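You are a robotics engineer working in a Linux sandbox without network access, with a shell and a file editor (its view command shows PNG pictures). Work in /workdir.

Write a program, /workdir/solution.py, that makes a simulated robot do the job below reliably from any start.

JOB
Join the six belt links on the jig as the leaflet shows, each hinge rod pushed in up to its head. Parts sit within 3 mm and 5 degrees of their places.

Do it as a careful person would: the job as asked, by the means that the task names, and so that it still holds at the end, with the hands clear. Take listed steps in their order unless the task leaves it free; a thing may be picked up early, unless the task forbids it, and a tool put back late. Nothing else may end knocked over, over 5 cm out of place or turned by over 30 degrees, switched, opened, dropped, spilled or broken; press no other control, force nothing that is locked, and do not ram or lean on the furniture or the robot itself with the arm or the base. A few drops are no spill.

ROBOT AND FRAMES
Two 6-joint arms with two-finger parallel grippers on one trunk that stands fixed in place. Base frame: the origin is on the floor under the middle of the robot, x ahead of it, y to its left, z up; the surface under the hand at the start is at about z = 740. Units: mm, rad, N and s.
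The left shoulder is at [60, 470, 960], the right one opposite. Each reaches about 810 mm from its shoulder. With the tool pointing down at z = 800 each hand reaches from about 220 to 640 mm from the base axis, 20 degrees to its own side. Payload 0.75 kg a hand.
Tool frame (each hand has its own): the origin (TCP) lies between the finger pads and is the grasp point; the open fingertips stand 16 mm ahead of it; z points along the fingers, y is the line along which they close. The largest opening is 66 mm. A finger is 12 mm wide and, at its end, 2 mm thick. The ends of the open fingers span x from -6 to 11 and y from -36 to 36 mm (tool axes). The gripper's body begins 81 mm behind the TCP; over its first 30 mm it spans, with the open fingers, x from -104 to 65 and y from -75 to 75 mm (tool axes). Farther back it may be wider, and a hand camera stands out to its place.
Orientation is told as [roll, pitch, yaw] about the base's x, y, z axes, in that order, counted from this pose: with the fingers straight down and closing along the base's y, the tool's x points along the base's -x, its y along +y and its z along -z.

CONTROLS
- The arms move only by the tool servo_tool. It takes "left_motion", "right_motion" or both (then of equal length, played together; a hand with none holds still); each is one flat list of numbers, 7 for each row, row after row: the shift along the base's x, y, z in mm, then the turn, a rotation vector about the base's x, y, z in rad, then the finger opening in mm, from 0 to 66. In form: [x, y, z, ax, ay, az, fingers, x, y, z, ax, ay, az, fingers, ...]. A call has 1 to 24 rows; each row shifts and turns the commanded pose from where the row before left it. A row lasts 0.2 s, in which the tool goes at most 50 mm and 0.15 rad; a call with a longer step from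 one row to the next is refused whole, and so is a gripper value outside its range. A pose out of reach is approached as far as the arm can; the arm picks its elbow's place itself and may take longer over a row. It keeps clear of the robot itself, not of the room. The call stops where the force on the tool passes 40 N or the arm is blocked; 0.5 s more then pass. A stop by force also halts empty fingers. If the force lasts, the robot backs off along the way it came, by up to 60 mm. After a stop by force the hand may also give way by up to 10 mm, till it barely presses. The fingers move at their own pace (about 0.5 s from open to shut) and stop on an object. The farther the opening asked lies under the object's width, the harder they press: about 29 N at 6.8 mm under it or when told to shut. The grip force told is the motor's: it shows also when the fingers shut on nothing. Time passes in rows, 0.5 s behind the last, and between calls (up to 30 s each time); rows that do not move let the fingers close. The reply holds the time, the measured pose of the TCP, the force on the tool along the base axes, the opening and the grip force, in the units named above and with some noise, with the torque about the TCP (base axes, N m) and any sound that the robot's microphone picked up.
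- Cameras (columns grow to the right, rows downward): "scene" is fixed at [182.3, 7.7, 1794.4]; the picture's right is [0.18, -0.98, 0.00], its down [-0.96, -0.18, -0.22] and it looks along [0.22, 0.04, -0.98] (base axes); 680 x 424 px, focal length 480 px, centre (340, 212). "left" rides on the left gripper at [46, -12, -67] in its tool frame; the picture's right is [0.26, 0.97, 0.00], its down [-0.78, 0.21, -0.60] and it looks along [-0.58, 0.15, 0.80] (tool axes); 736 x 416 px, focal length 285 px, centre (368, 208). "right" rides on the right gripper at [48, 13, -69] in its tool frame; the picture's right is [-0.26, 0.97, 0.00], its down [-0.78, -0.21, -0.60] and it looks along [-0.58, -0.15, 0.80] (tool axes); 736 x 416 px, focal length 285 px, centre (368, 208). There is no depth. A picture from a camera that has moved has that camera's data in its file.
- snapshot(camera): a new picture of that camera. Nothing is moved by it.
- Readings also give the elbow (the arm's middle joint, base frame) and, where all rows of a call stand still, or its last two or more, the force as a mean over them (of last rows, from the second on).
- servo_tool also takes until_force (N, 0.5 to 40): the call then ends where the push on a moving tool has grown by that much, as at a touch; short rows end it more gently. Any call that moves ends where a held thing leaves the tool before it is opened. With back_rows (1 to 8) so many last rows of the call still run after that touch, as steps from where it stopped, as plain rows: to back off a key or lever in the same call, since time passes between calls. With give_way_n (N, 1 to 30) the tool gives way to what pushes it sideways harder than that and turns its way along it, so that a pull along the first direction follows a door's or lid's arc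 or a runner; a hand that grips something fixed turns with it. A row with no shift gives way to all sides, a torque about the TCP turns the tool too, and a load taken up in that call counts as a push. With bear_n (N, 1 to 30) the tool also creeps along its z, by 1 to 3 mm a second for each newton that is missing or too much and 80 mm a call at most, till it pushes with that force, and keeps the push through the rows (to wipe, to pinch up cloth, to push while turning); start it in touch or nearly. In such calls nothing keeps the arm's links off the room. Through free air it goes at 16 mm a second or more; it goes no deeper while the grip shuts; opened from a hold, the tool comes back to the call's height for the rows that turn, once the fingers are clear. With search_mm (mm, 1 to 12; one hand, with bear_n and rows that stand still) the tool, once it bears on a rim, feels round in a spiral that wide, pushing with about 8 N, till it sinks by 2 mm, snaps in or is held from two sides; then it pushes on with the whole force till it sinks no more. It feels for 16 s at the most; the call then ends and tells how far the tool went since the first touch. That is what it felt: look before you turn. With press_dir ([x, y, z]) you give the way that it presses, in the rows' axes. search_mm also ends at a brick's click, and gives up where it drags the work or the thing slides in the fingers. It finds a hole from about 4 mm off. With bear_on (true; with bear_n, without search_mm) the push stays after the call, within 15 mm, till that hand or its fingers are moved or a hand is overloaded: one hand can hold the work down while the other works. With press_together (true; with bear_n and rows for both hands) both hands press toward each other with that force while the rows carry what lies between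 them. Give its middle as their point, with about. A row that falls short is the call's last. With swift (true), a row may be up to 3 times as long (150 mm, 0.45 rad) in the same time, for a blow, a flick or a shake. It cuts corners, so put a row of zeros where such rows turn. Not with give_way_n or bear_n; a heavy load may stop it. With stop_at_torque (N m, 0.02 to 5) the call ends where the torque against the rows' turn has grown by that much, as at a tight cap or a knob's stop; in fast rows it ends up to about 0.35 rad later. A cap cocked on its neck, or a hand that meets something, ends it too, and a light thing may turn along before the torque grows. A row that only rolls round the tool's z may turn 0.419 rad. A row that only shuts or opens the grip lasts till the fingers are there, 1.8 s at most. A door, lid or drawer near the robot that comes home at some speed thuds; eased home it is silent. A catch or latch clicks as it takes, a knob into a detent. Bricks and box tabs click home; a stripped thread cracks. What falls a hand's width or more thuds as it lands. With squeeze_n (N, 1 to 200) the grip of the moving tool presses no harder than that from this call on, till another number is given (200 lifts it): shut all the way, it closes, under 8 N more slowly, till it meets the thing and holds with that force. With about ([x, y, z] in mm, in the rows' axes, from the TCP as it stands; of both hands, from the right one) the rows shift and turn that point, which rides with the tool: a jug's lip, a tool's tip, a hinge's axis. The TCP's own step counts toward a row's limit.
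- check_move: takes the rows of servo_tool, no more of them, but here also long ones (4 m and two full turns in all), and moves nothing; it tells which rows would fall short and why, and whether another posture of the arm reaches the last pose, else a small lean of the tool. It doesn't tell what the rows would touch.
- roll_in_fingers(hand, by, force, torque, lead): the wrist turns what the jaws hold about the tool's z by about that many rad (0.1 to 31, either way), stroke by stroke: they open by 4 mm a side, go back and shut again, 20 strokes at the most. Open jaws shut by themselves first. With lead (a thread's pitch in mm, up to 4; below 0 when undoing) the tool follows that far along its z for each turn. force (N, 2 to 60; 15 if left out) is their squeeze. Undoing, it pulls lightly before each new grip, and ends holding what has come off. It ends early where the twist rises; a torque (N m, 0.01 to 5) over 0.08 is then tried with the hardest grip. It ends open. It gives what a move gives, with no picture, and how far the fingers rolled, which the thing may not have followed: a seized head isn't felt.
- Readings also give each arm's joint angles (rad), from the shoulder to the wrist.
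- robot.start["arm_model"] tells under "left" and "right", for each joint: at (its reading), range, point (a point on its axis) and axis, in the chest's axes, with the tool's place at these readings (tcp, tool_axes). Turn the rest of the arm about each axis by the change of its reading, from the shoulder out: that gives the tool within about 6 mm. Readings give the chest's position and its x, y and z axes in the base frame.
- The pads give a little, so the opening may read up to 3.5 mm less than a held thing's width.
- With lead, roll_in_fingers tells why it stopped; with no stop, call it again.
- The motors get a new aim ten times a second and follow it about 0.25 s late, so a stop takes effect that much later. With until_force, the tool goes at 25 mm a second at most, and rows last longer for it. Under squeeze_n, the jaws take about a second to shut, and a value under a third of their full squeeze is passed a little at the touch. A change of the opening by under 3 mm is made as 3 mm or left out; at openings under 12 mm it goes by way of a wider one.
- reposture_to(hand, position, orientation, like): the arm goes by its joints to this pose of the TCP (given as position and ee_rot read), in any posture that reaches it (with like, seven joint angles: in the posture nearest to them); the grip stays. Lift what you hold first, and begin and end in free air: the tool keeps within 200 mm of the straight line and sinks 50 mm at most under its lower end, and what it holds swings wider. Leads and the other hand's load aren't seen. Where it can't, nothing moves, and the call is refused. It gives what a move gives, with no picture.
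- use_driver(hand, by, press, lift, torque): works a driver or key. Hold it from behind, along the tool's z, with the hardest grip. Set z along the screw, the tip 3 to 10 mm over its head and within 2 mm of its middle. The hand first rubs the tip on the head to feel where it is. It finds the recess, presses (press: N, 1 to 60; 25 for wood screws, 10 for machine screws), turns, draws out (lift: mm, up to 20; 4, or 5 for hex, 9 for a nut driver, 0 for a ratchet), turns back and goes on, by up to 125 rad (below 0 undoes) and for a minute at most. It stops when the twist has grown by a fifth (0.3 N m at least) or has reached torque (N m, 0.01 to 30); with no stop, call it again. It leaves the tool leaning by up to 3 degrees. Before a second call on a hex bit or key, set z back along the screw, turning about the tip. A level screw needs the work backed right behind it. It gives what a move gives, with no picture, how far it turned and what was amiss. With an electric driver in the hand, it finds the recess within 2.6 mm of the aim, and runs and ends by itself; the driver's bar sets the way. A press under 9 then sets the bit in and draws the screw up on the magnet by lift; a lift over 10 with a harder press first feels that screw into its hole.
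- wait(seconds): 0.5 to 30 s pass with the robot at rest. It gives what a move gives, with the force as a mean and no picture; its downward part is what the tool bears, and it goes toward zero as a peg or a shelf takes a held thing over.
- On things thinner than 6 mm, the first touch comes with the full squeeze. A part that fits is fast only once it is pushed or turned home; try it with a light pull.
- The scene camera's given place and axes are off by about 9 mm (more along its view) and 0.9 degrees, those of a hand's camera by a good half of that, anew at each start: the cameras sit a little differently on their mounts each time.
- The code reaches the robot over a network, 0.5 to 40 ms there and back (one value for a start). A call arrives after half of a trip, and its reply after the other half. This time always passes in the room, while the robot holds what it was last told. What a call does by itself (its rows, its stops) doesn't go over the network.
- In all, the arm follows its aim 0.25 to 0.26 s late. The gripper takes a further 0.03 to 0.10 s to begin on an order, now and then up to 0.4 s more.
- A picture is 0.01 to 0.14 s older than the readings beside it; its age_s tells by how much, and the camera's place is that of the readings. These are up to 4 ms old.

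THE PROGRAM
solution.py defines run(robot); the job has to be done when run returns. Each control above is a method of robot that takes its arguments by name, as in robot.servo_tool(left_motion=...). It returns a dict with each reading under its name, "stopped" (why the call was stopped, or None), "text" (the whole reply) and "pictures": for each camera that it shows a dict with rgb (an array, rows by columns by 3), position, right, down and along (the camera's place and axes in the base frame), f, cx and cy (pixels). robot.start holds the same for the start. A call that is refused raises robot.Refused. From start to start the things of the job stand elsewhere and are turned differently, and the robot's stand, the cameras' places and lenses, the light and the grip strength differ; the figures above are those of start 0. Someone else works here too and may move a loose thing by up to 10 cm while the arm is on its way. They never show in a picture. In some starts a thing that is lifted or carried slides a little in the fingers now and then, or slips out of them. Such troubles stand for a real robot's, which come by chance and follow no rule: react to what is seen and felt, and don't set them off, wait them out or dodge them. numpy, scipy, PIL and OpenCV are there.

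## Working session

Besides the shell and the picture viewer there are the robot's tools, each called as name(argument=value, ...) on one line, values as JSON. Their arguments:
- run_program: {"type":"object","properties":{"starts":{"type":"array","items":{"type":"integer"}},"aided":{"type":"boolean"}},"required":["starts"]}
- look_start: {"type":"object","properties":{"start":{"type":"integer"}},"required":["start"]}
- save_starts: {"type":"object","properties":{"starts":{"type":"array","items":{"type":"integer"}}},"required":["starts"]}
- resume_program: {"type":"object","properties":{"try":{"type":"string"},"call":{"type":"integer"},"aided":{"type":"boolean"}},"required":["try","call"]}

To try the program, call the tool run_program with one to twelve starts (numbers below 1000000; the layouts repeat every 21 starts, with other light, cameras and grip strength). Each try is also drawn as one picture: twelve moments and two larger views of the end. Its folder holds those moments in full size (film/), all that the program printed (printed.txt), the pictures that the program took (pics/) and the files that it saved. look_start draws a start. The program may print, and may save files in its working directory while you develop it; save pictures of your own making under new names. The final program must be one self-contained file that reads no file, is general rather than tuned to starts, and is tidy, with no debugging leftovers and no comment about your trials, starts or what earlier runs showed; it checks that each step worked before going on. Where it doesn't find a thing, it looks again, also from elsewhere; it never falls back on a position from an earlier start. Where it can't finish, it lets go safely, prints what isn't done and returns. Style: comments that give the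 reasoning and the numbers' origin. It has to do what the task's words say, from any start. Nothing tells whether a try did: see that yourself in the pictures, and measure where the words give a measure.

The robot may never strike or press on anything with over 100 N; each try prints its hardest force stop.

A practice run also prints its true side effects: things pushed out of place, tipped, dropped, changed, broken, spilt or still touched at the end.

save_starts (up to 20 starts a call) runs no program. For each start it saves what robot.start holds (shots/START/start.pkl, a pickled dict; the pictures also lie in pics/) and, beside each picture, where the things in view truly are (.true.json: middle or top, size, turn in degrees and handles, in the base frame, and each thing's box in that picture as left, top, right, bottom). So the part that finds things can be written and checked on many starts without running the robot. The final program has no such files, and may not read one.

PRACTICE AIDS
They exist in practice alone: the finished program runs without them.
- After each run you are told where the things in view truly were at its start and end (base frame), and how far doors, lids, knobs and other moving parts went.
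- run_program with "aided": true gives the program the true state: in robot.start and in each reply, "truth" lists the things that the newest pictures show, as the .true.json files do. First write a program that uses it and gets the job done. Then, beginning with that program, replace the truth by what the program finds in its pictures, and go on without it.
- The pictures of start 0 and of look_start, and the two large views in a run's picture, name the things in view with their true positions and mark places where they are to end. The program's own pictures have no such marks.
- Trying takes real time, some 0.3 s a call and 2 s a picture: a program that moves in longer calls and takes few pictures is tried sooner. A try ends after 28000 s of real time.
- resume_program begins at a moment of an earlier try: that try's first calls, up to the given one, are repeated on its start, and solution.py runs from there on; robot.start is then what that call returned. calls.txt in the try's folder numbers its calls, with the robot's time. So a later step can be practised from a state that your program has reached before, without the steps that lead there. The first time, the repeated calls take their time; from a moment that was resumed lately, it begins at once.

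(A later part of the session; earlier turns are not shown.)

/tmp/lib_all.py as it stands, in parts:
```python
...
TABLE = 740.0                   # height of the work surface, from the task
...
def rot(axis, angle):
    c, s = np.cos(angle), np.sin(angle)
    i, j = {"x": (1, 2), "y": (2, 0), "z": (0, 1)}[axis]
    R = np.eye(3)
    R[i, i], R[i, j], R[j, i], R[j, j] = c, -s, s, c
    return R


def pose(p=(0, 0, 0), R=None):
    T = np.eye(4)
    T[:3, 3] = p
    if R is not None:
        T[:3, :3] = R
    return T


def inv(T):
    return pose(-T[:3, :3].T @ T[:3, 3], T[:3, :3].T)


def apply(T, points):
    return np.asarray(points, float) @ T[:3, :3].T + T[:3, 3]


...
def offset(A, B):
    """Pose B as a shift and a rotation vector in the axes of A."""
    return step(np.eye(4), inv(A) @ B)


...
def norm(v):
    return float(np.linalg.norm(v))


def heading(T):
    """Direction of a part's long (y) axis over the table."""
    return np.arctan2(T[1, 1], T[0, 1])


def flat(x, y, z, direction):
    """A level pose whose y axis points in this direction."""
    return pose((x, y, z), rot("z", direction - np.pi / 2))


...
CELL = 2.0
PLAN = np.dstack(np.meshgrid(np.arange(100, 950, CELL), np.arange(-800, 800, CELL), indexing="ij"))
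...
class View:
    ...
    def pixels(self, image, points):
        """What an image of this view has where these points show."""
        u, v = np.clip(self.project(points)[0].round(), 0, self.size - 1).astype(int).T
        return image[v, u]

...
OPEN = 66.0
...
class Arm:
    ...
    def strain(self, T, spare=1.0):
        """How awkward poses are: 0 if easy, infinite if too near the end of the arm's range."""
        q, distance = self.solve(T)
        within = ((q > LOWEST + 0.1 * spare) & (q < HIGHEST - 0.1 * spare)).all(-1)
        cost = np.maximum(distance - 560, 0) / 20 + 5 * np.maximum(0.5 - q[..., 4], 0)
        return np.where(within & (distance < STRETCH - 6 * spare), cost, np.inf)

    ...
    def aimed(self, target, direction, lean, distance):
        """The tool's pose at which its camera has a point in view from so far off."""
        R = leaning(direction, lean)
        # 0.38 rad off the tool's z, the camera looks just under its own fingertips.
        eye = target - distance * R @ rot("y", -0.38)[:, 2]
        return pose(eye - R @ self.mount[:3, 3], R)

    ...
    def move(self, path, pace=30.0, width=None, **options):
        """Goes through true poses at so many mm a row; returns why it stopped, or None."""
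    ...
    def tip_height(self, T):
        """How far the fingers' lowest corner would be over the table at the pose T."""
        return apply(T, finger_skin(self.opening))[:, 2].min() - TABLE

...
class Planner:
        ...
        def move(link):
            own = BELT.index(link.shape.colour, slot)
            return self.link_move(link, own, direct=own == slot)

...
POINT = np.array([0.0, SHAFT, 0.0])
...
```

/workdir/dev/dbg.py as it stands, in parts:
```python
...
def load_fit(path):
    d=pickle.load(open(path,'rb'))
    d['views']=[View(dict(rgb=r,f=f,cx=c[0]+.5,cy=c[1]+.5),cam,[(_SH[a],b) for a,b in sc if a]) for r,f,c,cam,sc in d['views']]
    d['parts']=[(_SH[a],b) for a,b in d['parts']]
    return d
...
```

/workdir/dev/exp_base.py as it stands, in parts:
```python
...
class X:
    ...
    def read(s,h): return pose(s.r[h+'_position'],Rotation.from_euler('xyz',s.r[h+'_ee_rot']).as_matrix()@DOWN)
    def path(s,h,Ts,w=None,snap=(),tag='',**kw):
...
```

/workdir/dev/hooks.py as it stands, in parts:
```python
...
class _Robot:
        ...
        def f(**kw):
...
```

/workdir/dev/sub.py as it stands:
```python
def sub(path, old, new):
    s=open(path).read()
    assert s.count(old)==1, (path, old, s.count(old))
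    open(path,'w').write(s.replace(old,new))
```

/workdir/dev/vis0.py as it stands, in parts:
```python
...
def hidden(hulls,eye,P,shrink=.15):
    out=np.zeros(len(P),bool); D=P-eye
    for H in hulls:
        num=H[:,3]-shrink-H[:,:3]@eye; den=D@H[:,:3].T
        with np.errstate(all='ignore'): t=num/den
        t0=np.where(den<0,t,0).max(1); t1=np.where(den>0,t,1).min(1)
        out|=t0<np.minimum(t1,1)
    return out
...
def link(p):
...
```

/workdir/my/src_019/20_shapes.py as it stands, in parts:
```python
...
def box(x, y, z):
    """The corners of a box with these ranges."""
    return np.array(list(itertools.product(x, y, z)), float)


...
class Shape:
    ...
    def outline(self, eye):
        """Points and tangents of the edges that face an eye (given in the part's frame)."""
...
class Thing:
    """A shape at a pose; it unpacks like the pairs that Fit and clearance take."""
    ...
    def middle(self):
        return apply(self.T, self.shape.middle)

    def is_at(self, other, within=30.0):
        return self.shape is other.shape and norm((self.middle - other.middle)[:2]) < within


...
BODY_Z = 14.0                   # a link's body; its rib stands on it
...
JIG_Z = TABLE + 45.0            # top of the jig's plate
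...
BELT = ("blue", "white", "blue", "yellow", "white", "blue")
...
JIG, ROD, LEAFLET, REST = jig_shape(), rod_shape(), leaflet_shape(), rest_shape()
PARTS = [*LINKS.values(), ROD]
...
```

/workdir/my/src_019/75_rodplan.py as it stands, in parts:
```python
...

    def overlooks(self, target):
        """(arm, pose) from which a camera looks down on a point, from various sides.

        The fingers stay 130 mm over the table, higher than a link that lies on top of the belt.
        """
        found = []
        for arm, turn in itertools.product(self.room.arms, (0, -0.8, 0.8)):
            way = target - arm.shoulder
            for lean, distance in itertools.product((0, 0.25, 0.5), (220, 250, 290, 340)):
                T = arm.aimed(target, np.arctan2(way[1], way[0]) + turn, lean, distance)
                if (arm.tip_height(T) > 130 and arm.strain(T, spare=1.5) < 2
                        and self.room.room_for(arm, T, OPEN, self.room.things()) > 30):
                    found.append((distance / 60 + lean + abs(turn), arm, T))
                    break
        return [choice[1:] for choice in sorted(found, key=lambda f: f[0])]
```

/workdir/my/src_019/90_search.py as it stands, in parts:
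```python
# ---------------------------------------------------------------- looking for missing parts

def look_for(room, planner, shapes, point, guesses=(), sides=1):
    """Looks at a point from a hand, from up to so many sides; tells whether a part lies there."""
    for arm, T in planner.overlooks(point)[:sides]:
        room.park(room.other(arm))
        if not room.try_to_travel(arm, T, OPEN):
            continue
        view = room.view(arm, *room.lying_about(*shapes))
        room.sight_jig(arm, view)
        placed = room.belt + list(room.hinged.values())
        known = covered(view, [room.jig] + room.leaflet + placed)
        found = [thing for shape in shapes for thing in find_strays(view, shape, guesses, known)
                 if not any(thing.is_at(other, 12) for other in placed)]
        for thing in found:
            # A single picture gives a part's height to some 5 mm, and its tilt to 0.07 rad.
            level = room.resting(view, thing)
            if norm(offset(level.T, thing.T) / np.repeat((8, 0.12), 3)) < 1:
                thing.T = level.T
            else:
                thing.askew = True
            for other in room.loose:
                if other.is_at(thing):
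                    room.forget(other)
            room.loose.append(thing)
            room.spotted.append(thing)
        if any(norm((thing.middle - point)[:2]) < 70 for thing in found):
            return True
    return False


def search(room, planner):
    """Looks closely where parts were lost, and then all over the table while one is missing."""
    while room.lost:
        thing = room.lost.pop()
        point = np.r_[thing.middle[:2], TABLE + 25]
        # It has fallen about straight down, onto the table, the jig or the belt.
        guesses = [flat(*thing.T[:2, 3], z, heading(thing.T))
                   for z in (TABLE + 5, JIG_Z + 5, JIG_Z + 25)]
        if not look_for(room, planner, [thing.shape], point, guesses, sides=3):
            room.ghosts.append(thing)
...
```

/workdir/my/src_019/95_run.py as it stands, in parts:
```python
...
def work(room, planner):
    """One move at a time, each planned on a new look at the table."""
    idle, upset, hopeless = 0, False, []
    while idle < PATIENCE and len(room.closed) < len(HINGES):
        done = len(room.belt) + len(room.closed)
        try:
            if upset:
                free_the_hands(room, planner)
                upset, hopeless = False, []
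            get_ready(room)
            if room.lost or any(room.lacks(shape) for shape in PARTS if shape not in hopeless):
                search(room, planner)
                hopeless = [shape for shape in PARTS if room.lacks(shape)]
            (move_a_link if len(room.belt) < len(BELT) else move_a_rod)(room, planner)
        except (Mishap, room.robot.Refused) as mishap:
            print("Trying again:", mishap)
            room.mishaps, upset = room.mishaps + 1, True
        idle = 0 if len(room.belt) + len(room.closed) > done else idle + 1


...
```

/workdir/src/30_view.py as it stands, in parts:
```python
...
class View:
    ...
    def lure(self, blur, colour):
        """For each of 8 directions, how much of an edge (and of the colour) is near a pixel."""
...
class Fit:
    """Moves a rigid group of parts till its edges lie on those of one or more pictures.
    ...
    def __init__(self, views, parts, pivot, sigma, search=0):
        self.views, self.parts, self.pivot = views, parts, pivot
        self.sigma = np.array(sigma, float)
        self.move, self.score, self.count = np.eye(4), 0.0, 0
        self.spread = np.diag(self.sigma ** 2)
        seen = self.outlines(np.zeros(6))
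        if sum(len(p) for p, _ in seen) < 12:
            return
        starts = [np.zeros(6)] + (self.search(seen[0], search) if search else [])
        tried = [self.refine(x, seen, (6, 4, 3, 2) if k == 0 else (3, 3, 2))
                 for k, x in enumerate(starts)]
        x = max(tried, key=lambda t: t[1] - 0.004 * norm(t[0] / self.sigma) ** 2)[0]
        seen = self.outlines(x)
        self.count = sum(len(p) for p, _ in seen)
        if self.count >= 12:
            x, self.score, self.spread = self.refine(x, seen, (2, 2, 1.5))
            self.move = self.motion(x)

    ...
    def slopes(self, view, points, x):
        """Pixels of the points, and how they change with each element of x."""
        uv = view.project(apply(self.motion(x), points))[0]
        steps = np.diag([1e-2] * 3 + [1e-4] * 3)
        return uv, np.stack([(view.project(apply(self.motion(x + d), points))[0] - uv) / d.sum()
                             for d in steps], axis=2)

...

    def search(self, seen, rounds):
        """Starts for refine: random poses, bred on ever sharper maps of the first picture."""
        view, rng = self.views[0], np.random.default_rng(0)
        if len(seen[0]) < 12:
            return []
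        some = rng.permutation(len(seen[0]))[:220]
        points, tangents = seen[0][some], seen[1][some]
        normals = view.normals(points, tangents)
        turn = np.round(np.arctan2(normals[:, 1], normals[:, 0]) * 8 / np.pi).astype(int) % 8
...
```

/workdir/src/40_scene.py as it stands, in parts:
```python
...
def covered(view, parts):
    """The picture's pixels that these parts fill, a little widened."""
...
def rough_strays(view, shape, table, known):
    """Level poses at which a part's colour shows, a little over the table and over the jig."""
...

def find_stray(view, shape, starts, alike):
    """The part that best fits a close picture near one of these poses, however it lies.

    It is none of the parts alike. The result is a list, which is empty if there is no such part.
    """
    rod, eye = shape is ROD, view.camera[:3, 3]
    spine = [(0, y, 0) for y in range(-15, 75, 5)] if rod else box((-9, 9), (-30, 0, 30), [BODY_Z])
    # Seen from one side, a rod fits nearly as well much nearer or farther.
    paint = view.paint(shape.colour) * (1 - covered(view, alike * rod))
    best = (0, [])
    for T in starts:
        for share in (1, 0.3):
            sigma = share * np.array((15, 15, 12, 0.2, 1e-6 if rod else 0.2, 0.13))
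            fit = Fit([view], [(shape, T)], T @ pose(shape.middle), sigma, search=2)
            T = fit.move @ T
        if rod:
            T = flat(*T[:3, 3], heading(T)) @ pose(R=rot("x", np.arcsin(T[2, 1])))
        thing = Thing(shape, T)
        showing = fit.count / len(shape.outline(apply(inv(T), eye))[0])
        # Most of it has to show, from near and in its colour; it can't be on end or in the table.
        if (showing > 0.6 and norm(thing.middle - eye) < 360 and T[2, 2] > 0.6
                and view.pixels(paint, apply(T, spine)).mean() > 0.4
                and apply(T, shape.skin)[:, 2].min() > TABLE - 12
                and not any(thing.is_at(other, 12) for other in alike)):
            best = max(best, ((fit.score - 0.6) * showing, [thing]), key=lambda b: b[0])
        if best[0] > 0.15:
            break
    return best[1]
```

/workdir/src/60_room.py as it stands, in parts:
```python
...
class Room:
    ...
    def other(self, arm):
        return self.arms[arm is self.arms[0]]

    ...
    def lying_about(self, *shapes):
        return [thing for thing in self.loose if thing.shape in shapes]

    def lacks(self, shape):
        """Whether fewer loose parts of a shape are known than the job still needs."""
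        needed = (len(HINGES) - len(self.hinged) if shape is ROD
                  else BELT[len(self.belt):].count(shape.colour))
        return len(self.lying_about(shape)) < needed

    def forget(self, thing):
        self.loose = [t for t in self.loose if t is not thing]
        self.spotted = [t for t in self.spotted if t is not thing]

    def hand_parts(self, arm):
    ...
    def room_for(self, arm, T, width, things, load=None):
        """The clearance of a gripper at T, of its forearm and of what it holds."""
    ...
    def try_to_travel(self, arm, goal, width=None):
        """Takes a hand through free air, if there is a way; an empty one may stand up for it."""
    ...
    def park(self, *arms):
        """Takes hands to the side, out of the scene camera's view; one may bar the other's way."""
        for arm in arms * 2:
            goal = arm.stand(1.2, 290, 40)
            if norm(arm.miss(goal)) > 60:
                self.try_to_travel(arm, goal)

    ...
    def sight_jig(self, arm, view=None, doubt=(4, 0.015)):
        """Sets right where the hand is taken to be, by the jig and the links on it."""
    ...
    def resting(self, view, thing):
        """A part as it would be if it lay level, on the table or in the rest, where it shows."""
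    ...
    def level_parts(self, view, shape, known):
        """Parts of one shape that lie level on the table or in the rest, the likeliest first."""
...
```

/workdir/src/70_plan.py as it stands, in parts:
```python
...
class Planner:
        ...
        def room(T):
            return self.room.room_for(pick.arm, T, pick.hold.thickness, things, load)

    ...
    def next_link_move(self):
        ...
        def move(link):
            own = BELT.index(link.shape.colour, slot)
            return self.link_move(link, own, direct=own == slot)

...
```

View /workdir/my/a.png

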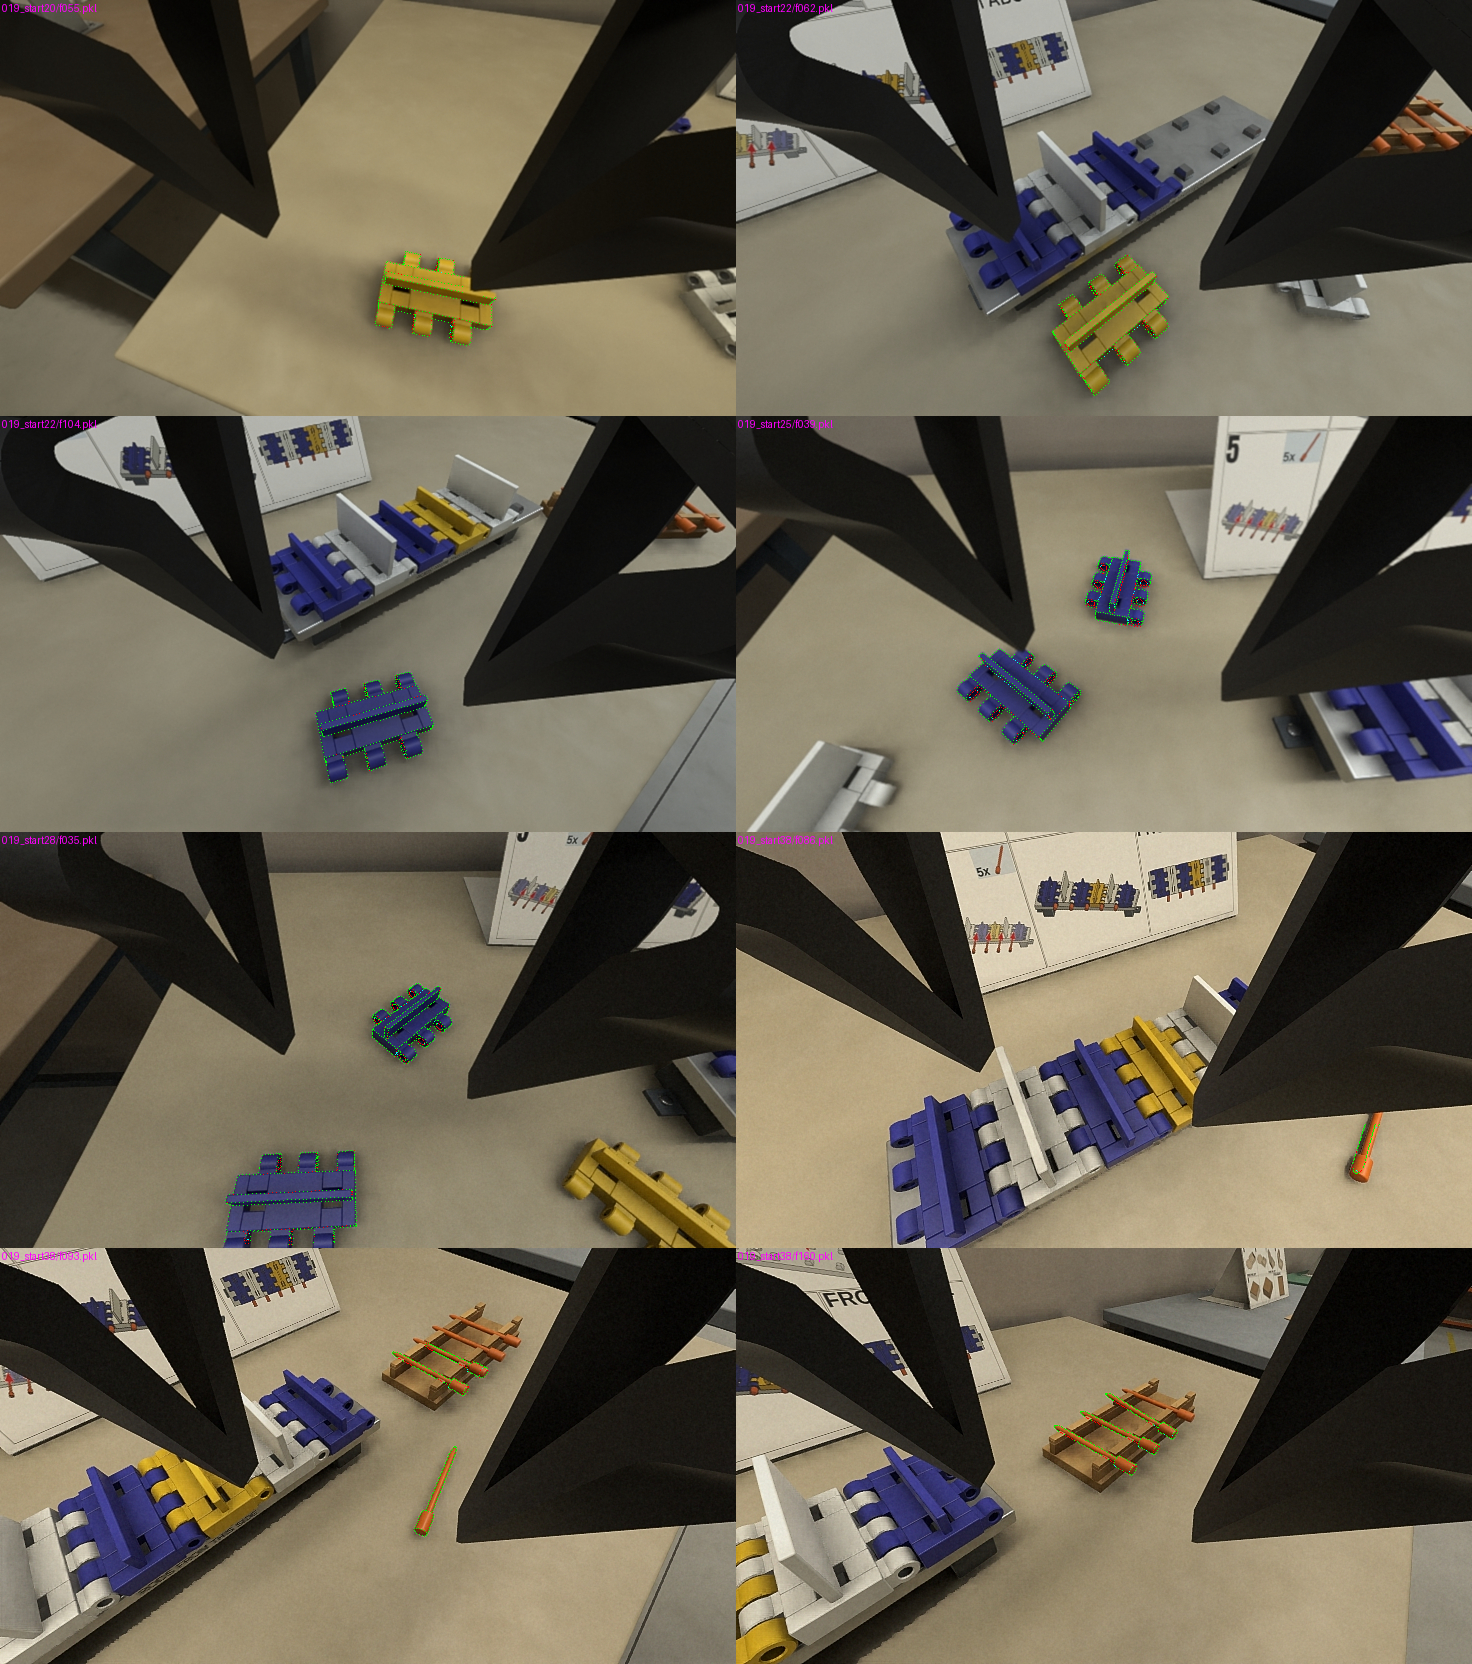

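```bash
cd /workdir; sed -n 160,206p runs/019_start38/log.txt | cut -c1-230
```

```text
[276|578]     fit79 sight_jig sc 0.75 n 455 mv [ 1.3 -0.2 -0.6][ 0.  -0.1  0.5] sd [0.1 0.1 0.2][0.  0.1 0. ]
[276|578]       learn left n=13 off [-8.4  3.1 -5.   9.2 40.2 39. ] shift [  3.5 -17.9  -1. ] local [ 0.1 -0.7  0. ][ 0. -0.  0.]
[276|578]     fit80 seat_link sc 0.76 n 235 mv [0.7 0.1 0.4][-0.1 -0.4  0.1] sd [0.1 0.3 0.4][0.4 0.2 0.1]
[281|594] SURVEY belt 6 hinged [] links [] rods 5 spotted 0
[281|594] TAKE orange right cost 1.3 at [ 440.  -339.4  769. ] lean 10 tip [ 0.  -7.9 -5. ] w 22.0 slide [0. 0. 0.] way [-0. -0. -1.]
[286|612]     fit81 look_closely sc 0.87 n 126 mv [-4.2  0.1 -1.6][-0.3 -0.   0.5] sd [0.1 0.7 1.2][0.6 0.  0.1]
[288|617]     approach right ok=True n=2 miss [-0.5 -1.8  1.1] turn [0.  0.2 0.3] lag [  9.7   6.   -9.6 -20.3   2.   28.9] F [0.4 0.2 2.5]
[290|618]     fit82 look_closely sc 0.85 n 126 mv [ 0.2 -0.   0.1][ 0.  -0.  -0.2] sd [0.1 0.5 0.7][0.4 0.  0.1]
[290|618]     fit83 look_closely sc 0.84 n 252 mv [-0.1 -0.2  0.4][-0.2  0.   0. ] sd [0.1 0.3 0.5][0.3 0.  0.1]
[292|623]     approach right ok=True n=2 miss [ 0.4 -1.2  1. ] turn [-0.2  0.2  0.1] lag [  7.1   4.7  -9.9 -22.5   3.9  27.7] F [1.1 1.  2.6]
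[295|627]     grip right 0 -> 9.4 miss before [ 1.1 -0.7  0.7] F [1.6 1.8 3.7]
[300|635]     fit84 sight_jig sc 0.73 n 132 mv [-1.1  1.2 -1.6][ 0.7  0.1 -0. ] sd [0.4 0.3 0.5][0.3 0.2 0.3]
[302|640]     approach right ok=True n=2 miss [0.  1.4 1.4] turn [ 0.  -0.3 -0.2] lag [ -2.5  -6.1  -5.9  17.7 -11.1 -13.5] F [-1.5 -2.1  1.1]
[304|643]     grip right 22.0 -> 21.4 miss before [-1.9  0.3  0.4] F [-1.4 -2.3  5.2]
[309|660] SURVEY belt 6 hinged [] links [] rods 4 spotted 0
[314|677]     fit85 sight_jig sc 0.76 n 1796 mv [-0.3  1.1  0.1][0.1 0.4 0.2] sd [0.2 0.2 0.1][0.1 0.1 0. ]
[314|677]       learn left n=14 off [-7.7  2.9 -5.1  9.  40.1 39.5] shift [  3.2 -18.2  -1.1] local [-0.8 -1.1  0.1][-0.2 -0.3  0.2]
[314|677]     fit86 strays orange [352.9 -37.  755.1] tilt 48 hd 78 [355.7 -53.  747. ] tilt 1 hd -68 [367.2 -10.8 797.8] tilt 7 hd -65
[317|693] TAKE orange ASKEW left cost 3.8 at [367.2 -10.8 797.8] lean 27 tip [ 0.  32.  -1.3] w 22.0 slide [20.  -0.1  0. ] way [-0. -0. -1.]
[322|712]     fit87 look_closely sc 0.66 n 52 mv [ 19.6 -18.3  -3.4][-3.7  0.  -8. ] sd [0.6 3.5 3.3][2.9 0.  0.4]
[323|715]     approach left ok=True n=1 miss [-2.5  0.4 -1.6] turn [0.1 0.2 0.3] lag [  2.   -7.4  -9.5  23.6  -2.1 -18.5] F [ 0.8 -1.9  2.8]
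[325|716]     fit88 look_closely sc 0.51 n 69 mv [ 4.7 -1.2 -0.5][-6.3 -0.  -0.1] sd [0.3 1.9 1. ][1.3 0.  0.4]
[325|716]     fit89 look_closely sc 0.46 n 111 mv [0.1 0.3 0.1][ 0.7  0.  -0.3] sd [0.2 1.7 0.9][1.1 0.  0.3]
[327|721]     approach left ok=True n=2 miss [-0.4 -0.7 -1.2] turn [ 0.1 -0.2  0.1] lag [  0.8 -10.6   5.4  12.9 -11.5 -12.4] F [-0.3 -1.8  1.8]
[330|725]     grip left 0 -> 0.0 miss before [ 0.2 -1.7 -0.6] F [ 0.1 -0.8  1.5]
[331|727]     grip left 22.0 -> 22.1 miss before [-0.2 -1.7  0.7] F [-2.6  4.6  1.5]
[332|728] MISHAP the fingers have missed the part ['run', 'work', 'move_a_rod', 'take', 'take']
[339|746] SURVEY belt 6 hinged [] links [] rods 4 spotted 0
[344|764]     fit90 sight_jig sc 0.73 n 1887 mv [-0.9 -1.1  1.7][ 0.  -0.2 -0.2] sd [0.2 0.3 0.4][0.1 0.1 0.1]
[344|764]       learn right n=4 off [  3.8  -6.5  -3.1 -20.6  24.3  46. ] shift [ -4.5 -15.3  -4. ] local [-1.  -0.1  1.3][-0.1  0.1 -0.2]
[344|764]     fit91 strays orange [354.  -54.3 746.3] tilt 2 hd -71 [ 433.4 -258.9  771.4] tilt 0 hd 3 [ 430.7 -180.1  767.9] tilt 0 hd 3 [ 431.9 -219.7  769.9] tilt 0 hd 3 [ 452.6 -300.4  767.9] tilt 9 hd -4 [ 397.7 -260.2  773.2
[352|800]     fit92 sight_jig sc 0.76 n 1562 mv [ 0.4  1.5 -1.2][0.3 0.2 0. ] sd [0.2 0.2 0.2][0.1 0.1 0. ]
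[352|800]       learn left n=15 off [-7.4  3.4 -5.9  9.3 40.  39.7] shift [  2.8 -18.3  -1.2] local [-1.  -1.  -1.1][ 0.  -0.3  0. ]
[352|800]     fit93 strays orange [354.2 -52.1 748.6] tilt 3 hd -70 [ 425.5 -202.6  780.8] tilt 13 hd -16 [ 423.6 -232.5  785.4] tilt 11 hd -16 [ 451.5 -324.6  754.7] tilt 0 hd 4 [ 445.  -281.8  754.5] tilt 2 hd 6
[355|808]     fit94 sight_jig sc 0.76 n 1578 mv [-0.4 -0.  -0.1][-0.   0.1 -0.1] sd [0.2 0.2 0.2][0.1 0.1 0. ]
[355|808]       learn left n=16 off [-7.4  3.9 -6.8  9.4 40.2 39.9] shift [  2.6 -18.2  -1.3] local [-1.  -0.6 -1.1][-0.1 -0.3 -0.1]
[355|808]     fit95 strays orange [354.5 -52.9 747.4] tilt 3 hd -70 [ 434.9 -226.5  763.5] tilt 2 hd 6 [ 428.9 -245.4  778.6] tilt 13 hd -17 [ 432.8 -186.2  762.6] tilt 4 hd -2 [ 449.9 -322.2  755.5] tilt 0 hd 2
[358|829] TAKE orange ASKEW right cost 3.6 at [ 428.9 -245.4  778.6] lean 8 tip [ 0.  -7.7 -5. ] w 22.0 slide [46.  -0.3  0. ] way [-0. -0. -1.]
[363|846]     fit96 look_closely sc 0.75 n 110 mv [8.3 2.6 1.4][-1.9 -0.  14.6] sd [0.4 1.4 1.8][2.  0.  0.8]
[365|851]     approach right ok=True n=2 miss [-1.1  0.2  0.2] turn [-0.1 -0.2  0. ] lag [  3.5  -0.2 -12.3  -6.1  12.4   2.5] F [1.9 0.3 2.7]
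[367|852]     fit97 look_closely sc 0.64 n 123 mv [ 2.  -0.1  0.1][ 3.  -0.   3.1] sd [0.2 0.7 0.8][0.9 0.  0.2]
[367|852]     fit98 look_closely sc 0.57 n 230 mv [ 0.2  0.4 -0.4][ 1.3 -0.   0.4] sd [0.2 0.5 0.6][0.6 0.  0.2]
[368|854]     approach right ok=True n=1 miss [ 0.3 -0.3  1.2] turn [-0.1 -0.1 -0.4] lag [  3.5  -0.2 -12.3  -6.1  12.4   2.5] F [-0.1  2.4  2.6]
[371|858]     grip right 0 -> 0.0 miss before [-0.1  0.4  0.6] F [0.9 0.7 2.3]
[372|860]     grip right 22.0 -> 22.1 miss before [-0.   0.5  1.3] F [0.8 0.7 2. ]
[373|862] MISHAP the fingers have missed the part ['run', 'work', 'move_a_rod', 'take', 'take']
[380|878] SURVEY belt 6 hinged [] links [] rods 4 spotted 0
```

```bash
cd /workdir; grep -H "MISHAP\|STOPPED" runs/01[5-9]_start*/log.txt | grep -v "019_start38\|019_start52" | sed 's/runs\///; s/\/log.txt//' | cut -c1-210 | head -70
```

```text
017_start12:[174|400] MISHAP the part isn't where it was ['work', 'move_a_link', 'take', 'take', 'look_closely']
017_start14:[674|1401] MISHAP the rod doesn't go into its hinge ['run', 'run', 'work', 'move_a_rod', 'thread']
017_start17:[351|787] MISHAP the hinge can't be watched ['run', 'work', 'move_a_rod', 'thread', 'post_watcher']
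017_start17:[380|853] MISHAP the hinge can't be watched ['run', 'work', 'move_a_rod', 'thread', 'post_watcher']
017_start17:[436|986] MISHAP the hinge can't be watched ['run', 'work', 'move_a_rod', 'thread', 'post_watcher']
017_start17:[464|1052] MISHAP the hinge can't be watched ['run', 'work', 'move_a_rod', 'thread', 'post_watcher']
017_start18:[51|145] MISHAP the part isn't where it was ['work', 'move_a_link', 'take', 'take', 'look_closely']
017_start26:[494|1105] STOPPED stopped in row 1 (left hand): the force on the tool passed its limit at 40 N (the readings are from after the stop); the commanded pose is now the measured one
017_start26:[496|1107] MISHAP the fingers have missed the part ['run', 'work', 'move_a_rod', 'take', 'take']
017_start26:[518|1161] MISHAP the hinge can't be watched ['run', 'work', 'move_a_rod', 'thread', 'post_watcher']
017_start31:[430|941] MISHAP the hinge can't be watched ['run', 'work', 'move_a_rod', 'thread', 'post_watcher']
017_start31:[488|1071] MISHAP the hinge can't be watched ['run', 'work', 'move_a_rod', 'thread', 'post_watcher']
017_start31:[521|1141] MISHAP the hinge can't be watched ['run', 'work', 'move_a_rod', 'thread', 'post_watcher']
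017_start37:[56|154] MISHAP the fingers have missed the part ['run', 'work', 'move_a_link', 'take', 'take']
017_start37:[81|210] STOPPED stopped in row 2 (left hand): the held thing left the tool; the commanded pose is now the measured one
017_start37:[81|210] MISHAP the left arm stopped: stopped in row 2 (left hand): the held thing left the tool; the commanded pose is now the measured one ['work', 'move_a_link', 'set_on_table', 'travel', 'go']
017_start37:[333|753] MISHAP the fingers have missed the part ['run', 'work', 'move_a_link', 'take', 'take']
017_start37:[355|801] MISHAP the fingers have missed the part ['run', 'work', 'move_a_link', 'take', 'take']
017_start6:[378|820] MISHAP the left hand finds no free way ['run', 'work', 'move_a_rod', 'thread', 'travel']
017_start6:[380|823] MISHAP the left hand finds no free way ['run', 'work', 'free_the_hands', 'set_on_table', 'travel']
017_start6:[382|827] MISHAP the left hand finds no free way ['run', 'work', 'free_the_hands', 'set_on_table', 'travel']
017_start6:[383|829] MISHAP the left hand finds no free way ['run', 'work', 'free_the_hands', 'set_on_table', 'travel']
017_start6:[384|831] MISHAP the left hand finds no free way ['run', 'work', 'free_the_hands', 'set_on_table', 'travel']
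017_start6:[385|832] MISHAP the left hand finds no free way ['run', 'work', 'free_the_hands', 'set_on_table', 'travel']
017_start6:[386|834] MISHAP the left hand finds no free way ['run', 'work', 'free_the_hands', 'set_on_table', 'travel']
017_start8:[329|738] MISHAP the fingers have missed the part ['run', 'work', 'move_a_link', 'take', 'take']
019_start20:[191|419] STOPPED stopped in row 4 (left hand): the held thing left the tool; the commanded pose is now the measured one
019_start20:[191|419] MISHAP the left arm stopped: stopped in row 4 (left hand): the held thing left the tool; the commanded pose is now the measured one ['move_a_link', 'seat_link', 'travel', 'try_to_travel', 
019_start22:[256|580] STOPPED stopped in row 9 (right hand): the held thing left the tool; the commanded pose is now the measured one
019_start22:[256|580] MISHAP the right arm stopped: stopped in row 9 (right hand): the held thing left the tool; the commanded pose is now the measured one ['move_a_link', 'seat_link', 'travel', 'try_to_travel'
019_start22:[435|998] STOPPED stopped in row 1 (right hand): the held thing left the tool; the commanded pose is now the measured one
019_start22:[435|998] MISHAP the right arm stopped: stopped in row 1 (right hand): the held thing left the tool; the commanded pose is now the measured one ['move_a_link', 'seat_link', 'travel', 'try_to_travel'
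019_start23:[256|568] MISHAP no blue link is to be had ['<module>', 'run', 'run', 'work', 'move_a_link']
019_start23:[259|575] MISHAP no blue link is to be had ['<module>', 'run', 'run', 'work', 'move_a_link']
019_start23:[262|581] MISHAP no blue link is to be had ['<module>', 'run', 'run', 'work', 'move_a_link']
019_start23:[265|587] MISHAP no blue link is to be had ['<module>', 'run', 'run', 'work', 'move_a_link']
019_start23:[268|593] MISHAP no blue link is to be had ['<module>', 'run', 'run', 'work', 'move_a_link']
019_start23:[271|599] MISHAP no blue link is to be had ['<module>', 'run', 'run', 'work', 'move_a_link']
019_start23:[274|605] MISHAP no blue link is to be had ['<module>', 'run', 'run', 'work', 'move_a_link']
019_start23:[277|611] MISHAP no blue link is to be had ['<module>', 'run', 'run', 'work', 'move_a_link']
019_start23:[280|617] MISHAP no blue link is to be had ['<module>', 'run', 'run', 'work', 'move_a_link']
019_start23:[283|623] MISHAP no blue link is to be had ['<module>', 'run', 'run', 'work', 'move_a_link']
019_start25:[139|328] MISHAP the part isn't where it was ['work', 'move_a_link', 'take', 'take', 'look_closely']
019_start25:[216|508] MISHAP the part hasn't come up with the fingers ['run', 'work', 'move_a_link', 'take', 'take']
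019_start25:[218|510] STOPPED stopped in row 1 (left hand): the held thing left the tool; the commanded pose is now the measured one
019_start28:[123|295] MISHAP the part isn't where it was ['work', 'move_a_link', 'take', 'take', 'look_closely']
```

```bash
cd /workdir; grep -H "held thing" runs/*/log.txt | grep STOPPED | sed 's/runs\///; s/\/log.txt//' | cut -c1-90; cp -r src my/src_c7; cat > /tmp/e.py <<'EOF'
import sys; sys.path.insert(0,'dev')
from sub import sub
p='src/30_view.py'
s=open(p).read()
s=s[:s.index("    def search(self, seen, rounds):")]+'''    def judge(self, view, points, tangents):
        """A function that rates many poses at once on a blurred map of a picture's edges."""
        normals = view.normals(points, tangents)
        turn = np.round(np.arctan2(normals[:, 1], normals[:, 0]) * 8 / np.pi).astype(int) % 8
        local = apply(inv(self.pivot), points).astype(np.float32)
        to_camera = inv(view.camera) @ self.pivot
        colours = {shape.colour for shape, _ in self.parts}
        colour = colours.pop() if len(colours) == 1 else None

        def merit(X, blur):
            R = to_camera[:3, :3] @ Rotation.from_rotvec(X[:, 3:]).as_matrix()
            c = R.astype(np.float32) @ local.T
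            c += apply(to_camera, X[:, :3]).astype(np.float32)[:, :, None]
            scale = np.float32(view.f) / np.maximum(c[:, 2], 1)
            u, v = ((c[:, k] * scale + np.float32(view.centre[k] + 0.5)).astype(np.int32)
                    for k in (0, 1))
            within = (u >= 0) & (u < view.size[0]) & (v >= 0) & (v < view.size[1])
            hits = view.lure(blur, colour)[turn, v * within, u * within]
            return np.where(within, hits, 0.15).sum(1)

        return merit, np.einsum("ni,nij->nj", normals, self.slopes(view, points, np.zeros(6))[1])

    def search(self, seen, rounds):
        """Starts for refine: random poses, bred on ever sharper maps of the pictures."""
        rng, judges = np.random.default_rng(0), []
        for view, (points, tangents) in zip(self.views, seen):
            some = rng.permutation(len(points))[:220]
            judges += [self.judge(view, points[some], tangents[some])] if len(some) else []
        J = np.concatenate([slopes for _, slopes in judges])

        def merit(X, blur):
            return (sum(judge(X, blur) for judge, _ in judges) / len(J)
                    - 0.004 * ((X / self.sigma) ** 2).sum(1))

        starts = []
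        for _ in range(rounds):
            X = rng.normal(size=(2000, 6)) * self.sigma
            for blur in (5.0, 5.0, 2.5, 2.5, 2.5, 1.2, 1.2):
                best = X[np.argsort(-merit(X, blur))[:50]]
                # Offspring differ by about the blur in the picture, whichever way they move.
                spread = np.linalg.inv(J.T @ J / len(J) * 4 / blur ** 2
                                       + np.diag(4 / self.sigma ** 2))
                noise = rng.normal(size=(750, 6)) @ np.linalg.cholesky(spread).T
                X = np.r_[best, np.repeat(best, 15, 0) + noise]
            starts.append(X[np.argmax(merit(X, 1.2))])
        return starts

'''
s=s.replace("self.search(seen[0], search)","self.search(seen, search)")
open(p,'w').write(s)
EOF
python /tmp/e.py; cat > /tmp/cmp.py <<'EOF'
import sys; sys.path.insert(0,'dev')
from dbg import *
import re,random
L=[]
for lg in sorted(glob.glob('runs/019_start*/log.txt')):
    for l in open(lg):
        m=re.search(r'fit(\d+) check_rod_in_hand sc ([\d.]+) n (\d+)',l)
        if m: L.append((lg[:-7]+f'f{int(m[1]):03d}.pkl',float(m[2]),int(m[3])))
print(len(L)); t=time.time(); rows=[]
for p,sc,n in L:
    d=load_fit(p); f=Fit(d['views'],d['parts'],d['pivot'],d['sigma'],d['search'])
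    T=d['parts'][0][1]@pose(POINT)
    o=offset(d['move']@T,f.move@T)
    rows.append((sc,f.score,norm(o[[0,2]]),abs(o[1])))
    if norm(o[[0,2]])>0.4 or abs(o[1])>1 or abs(sc-f.score)>.06: print(p,sc,round(f.score,2),n,f.count,o[:3])
r=np.array(rows); print(r.mean(0),np.percentile(r[:,2],[50,90,99]),time.time()-t)
EOF
python /tmp/cmp.py
```

```text
012_start7:[217|498] STOPPED stopped in row 4 (right hand): the held thing left the tool; 
014_start19:[150|341] STOPPED stopped in row 9 (left hand): the held thing left the tool; 
014_start19:[293|645] STOPPED stopped in row 4 (left hand): the held thing left the tool; 
014_start19:[318|693] STOPPED stopped in row 4 (left hand): the held thing left the tool; 
017_start37:[81|210] STOPPED stopped in row 2 (left hand): the held thing left the tool; t
019_start20:[191|419] STOPPED stopped in row 4 (left hand): the held thing left the tool; 
019_start22:[256|580] STOPPED stopped in row 9 (right hand): the held thing left the tool;
019_start22:[435|998] STOPPED stopped in row 1 (right hand): the held thing left the tool;
019_start25:[218|510] STOPPED stopped in row 1 (left hand): the held thing left the tool; 
179
runs/019_start20/f118.pkl 0.85 0.87 150 153 [0.04 1.37 0.01]
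runs/019_start20/f165.pkl 0.78 0.78 153 151 [ 0.04  1.45 -0.21]
runs/019_start20/f190.pkl 0.74 0.75 157 152 [ 0.2   3.27 -0.31]
runs/019_start20/f218.pkl 0.81 0.82 148 149 [ 0.3  -0.62 -0.89]
runs/019_start25/f108.pkl 0.7 0.8 202 205 [ 0.14  5.14 -0.06]
runs/019_start25/f188.pkl 0.78 0.79 202 203 [-0.06  2.81  0.4 ]
runs/019_start30/f131.pkl 0.86 0.86 112 114 [-0.47 -0.01 -0.23]
runs/019_start38/f368.pkl 0.19 0.32 119 154 [  4.74  -3.66 -33.87]
runs/019_start38/f369.pkl 0.5 0.44 154 159 [-0.66 -5.04 -1.07]
runs/019_start47/f196.pkl 0.79 0.8 206 205 [0.03 1.96 0.01]
runs/019_start47/f233.pkl 0.8 0.8 211 215 [ 0.17  1.27 -0.1 ]
[0.85 0.85 0.23 0.17] [0.01 0.06 1.01] 61.403849363327026
```

```bash
cd /workdir; cat > /tmp/e.py <<'EOF'
import sys; sys.path.insert(0,'dev')
from sub import sub
p='src/40_scene.py'
s=open(p).read()
s=s[:s.index("def find_stray(")]+'''def find_stray(views, shape, starts, alike, doubts=(15, 5)):
    """The part that best fits close pictures near one of these poses, however it lies.

    It is none of the parts alike. The result is a list, which is empty if there is no such part.
    """
    view, rod = views[0], shape is ROD
    eyes = [each.camera[:3, 3] for each in views]
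    spine = [(0, y, 0) for y in range(-15, 75, 5)] if rod else box((-9, 9), (-30, 0, 30), [BODY_Z])
    # A rod that is known would fit again, tilted and nearer or farther; so its colour is hidden.
    paint = view.paint(shape.colour) * (1 - covered(view, alike if rod else []))
    best = (0, [])
    for T in starts:
        for doubt in doubts:
            sigma = doubt * np.array((1, 1, 0.8, 0.014, 1e-7 if rod else 0.014, 0.009))
            fit = Fit(views, [(shape, T)], T @ pose(shape.middle), sigma, search=2)
            T = fit.move @ T
        if rod:
            T = flat(*T[:3, 3], heading(T)) @ pose(R=rot("x", np.arcsin(T[2, 1])))
        thing = Thing(shape, T)
        showing = fit.count / sum(len(shape.outline(apply(inv(T), eye))[0]) for eye in eyes)
        # Most of it has to show, from near and in its colour; it can't be on end or in the table.
        if (showing > 0.6 and norm(thing.middle - eyes[0]) < 380 and T[2, 2] > 0.6
                and view.pixels(paint, apply(T, spine)).mean() > 0.4
                and apply(T, shape.skin)[:, 2].min() > TABLE - 12
                and not any(thing.is_at(other, 12) for other in alike)):
            best = max(best, ((fit.score - 0.56) * showing, [thing]), key=lambda b: b[0])
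        if best[0] > 0.15:
            break
    return best[1]

'''
open(p,'w').write(s)

open('src/90_search.py','w').write('''
# ---------------------------------------------------------------- looking for missing parts

def look_at(room, planner, shape, point, earlier):
    """A hand's view down onto a point, from another side than the earlier views; or None."""
    for arm, T in planner.overlooks(point, [view.camera[:3, 3] for view in earlier])[:4]:
        room.park(room.other(arm))
        if room.try_to_travel(arm, T, OPEN):
            view = room.view(arm, *room.lying_about(shape))
            room.sight_jig(arm, view)
            return view
    return None


def note(room, planner, thing, view, alike):
    """Enters a part that a hand's view shows; one that seems askew is checked from another side."""
    def lies_level():
        # A picture gives a part's height to some 5 mm, and its tilt to 0.07 rad.
        return norm(offset(room.resting(view, thing).T, thing.T) / np.repeat((8, 0.12), 3)) < 1

    second = None if lies_level() else look_at(room, planner, thing.shape, thing.middle, [view])
    if second:
        again = find_stray([second, view], thing.shape, [thing.T], alike)
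        if not again:
            return
        thing = again[0]
    same = [other for other in room.loose if other.is_at(thing)]
    if lies_level():
        if same:
            return
        thing = room.resting(view, thing)
    else:
        thing.askew = True
    room.forget(*same)
    room.loose.append(thing)
    room.spotted.append(thing)


def look_for(room, planner, shape, point, guesses=(), sides=1):
    """Looks for parts of a shape about a point, from more sides as long as one is missing."""
    alike = [thing for thing in room.things(*room.loose) if thing.shape is shape]
    clutter = room.leaflet + [room.jig] * (shape.colour == "white")
    views = []
    while len(views) < sides and (room.lacks(shape) or not views):
        view = look_at(room, planner, shape, point, views)
        if view is None:
            return
        views.append(view)
        found = []
        for level in room.level_parts(view, shape, covered(view, clutter + alike)):
            found += find_stray([view], shape, [level.T], alike + found, doubts=(4,))
        for thing in found:
            note(room, planner, thing, view, alike)
        if room.lacks(shape):
            known = alike + found + room.lying_about(shape)
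            starts = rough_strays(view, shape, room.table, covered(view, clutter + known))
            for thing in find_stray([view], shape, starts + list(guesses), known):
                note(room, planner, thing, view, alike)


def look_where_lost(room, planner, lost):
    """Looks closely at the place of a mishap, whatever the scene camera makes of it."""
    def near(things):
        return [thing for thing in things if thing.is_at(lost, 70)]

    doubtful = near(room.loose)
    room.forget(*doubtful)
    # What has fallen lies about 30 mm from there, on the table or on the jig, and may be turned.
    turns = sorted(np.arange(-5, 7) * np.pi / (6 if lost.shape is ROD else 12), key=abs)
    guesses = [flat(*lost.middle[:2], z, heading(lost.T) + turn) @ inv(pose(lost.shape.middle))
               for turn in turns for z in (TABLE + 15, JIG_Z + 20)]
    look_for(room, planner, lost.shape, np.r_[lost.middle[:2], TABLE + 25], guesses, sides=3)
    room.ghosts += [thing for thing in doubtful if not any(map(thing.is_at, room.loose))]
    room.lost = [thing for thing in room.lost if thing not in near(room.lost)]


def search(room, planner, shapes):
    """Looks where parts were lost, and then all over the table for those of these shapes."""
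    while room.lost:
        look_where_lost(room, planner, room.lost.pop())
    # From where the hand looks, its camera shows some 200 mm square of the table well.
    grid = (slice(None, None, int(180 / CELL)),) * 2
    points = [np.r_[p, TABLE + 25] for p in PLAN[grid][room.table[grid] > 0]]
    for shape in shapes:
        for point in sorted(points, key=lambda p: norm(p - room.jig.T[:3, 3])):
            if room.lacks(shape):
                look_for(room, planner, shape, point)
    room.park(*room.arms)

''')
sub('src/60_room.py','''    def forget(self, thing):
        self.loose = [t for t in self.loose if t is not thing]
        self.spotted = [t for t in self.spotted if t is not thing]
''','''    def forget(self, *things):
        self.loose = [t for t in self.loose if t not in things]
        self.spotted = [t for t in self.spotted if t not in things]
''')
sub('src/20_shapes.py','''    def is_at(self, other, within=30.0):
        return self.shape''','''    def is_at(self, other, within=None):
        """Whether this may be the other part; two rods can lie much closer than two links."""
        within = within or (20 if self.shape is ROD else 30)
        return self.shape''')
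p='src/75_rodplan.py'
s=open(p).read()
s=s[:s.index("    def overlooks(self")]+'''    def overlooks(self, target, eyes):
        """(arm, pose) from which a camera looks down on a point, best far from these eyes.

        The fingers stay 130 mm over the table, higher than a link that lies on top of the belt.
        """
        found, things = [], self.room.things()
        for arm, turn, lean in itertools.product(self.room.arms, (0, -0.8, 0.8), (0, 0.25, 0.5)):
            way = target - arm.shoulder
            for distance in (220, 250, 290, 340):
                T = arm.aimed(target, np.arctan2(way[1], way[0]) + turn, lean, distance)
                if (arm.tip_height(T) > 130 and arm.strain(T, spare=1.5) < 2
                        and self.room.room_for(arm, T, OPEN, things) > 30):
                    eye = (T @ arm.mount)[:3, 3]
                    parallax = min([0.6] + [norm(eye - other) / distance for other in eyes])
                    found.append((distance / 60 + lean + abs(turn) - 6 * parallax, arm, T))
                    break
        return [choice[1:] for choice in sorted(found, key=lambda f: f[0])]

'''
open(p,'w').write(s)
sub('src/95_run.py','''            if room.lost or any(room.lacks(shape) for shape in PARTS if shape not in hopeless):
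                search(room, planner)
                hopeless = [shape for shape in PARTS if room.lacks(shape)]
''','''            search(room, planner, [shape for shape in PARTS if shape not in hopeless])
            hopeless = list(filter(room.lacks, PARTS))
''')
sub('src/70_plan.py','''            own = BELT.index(link.shape.colour, slot)
''','''            own = (BELT + BELT).index(link.shape.colour, slot) % len(BELT)
''')
EOF
python /tmp/e.py; grep -n "def to_come" -A3 src/70_plan.py
```

```text
220:    def to_come(self, slot):
221-        """The links that will be set on the jig before this slot's."""
222-        return [self.seated(k) for k in range(len(self.room.belt), slot)]
223-
```

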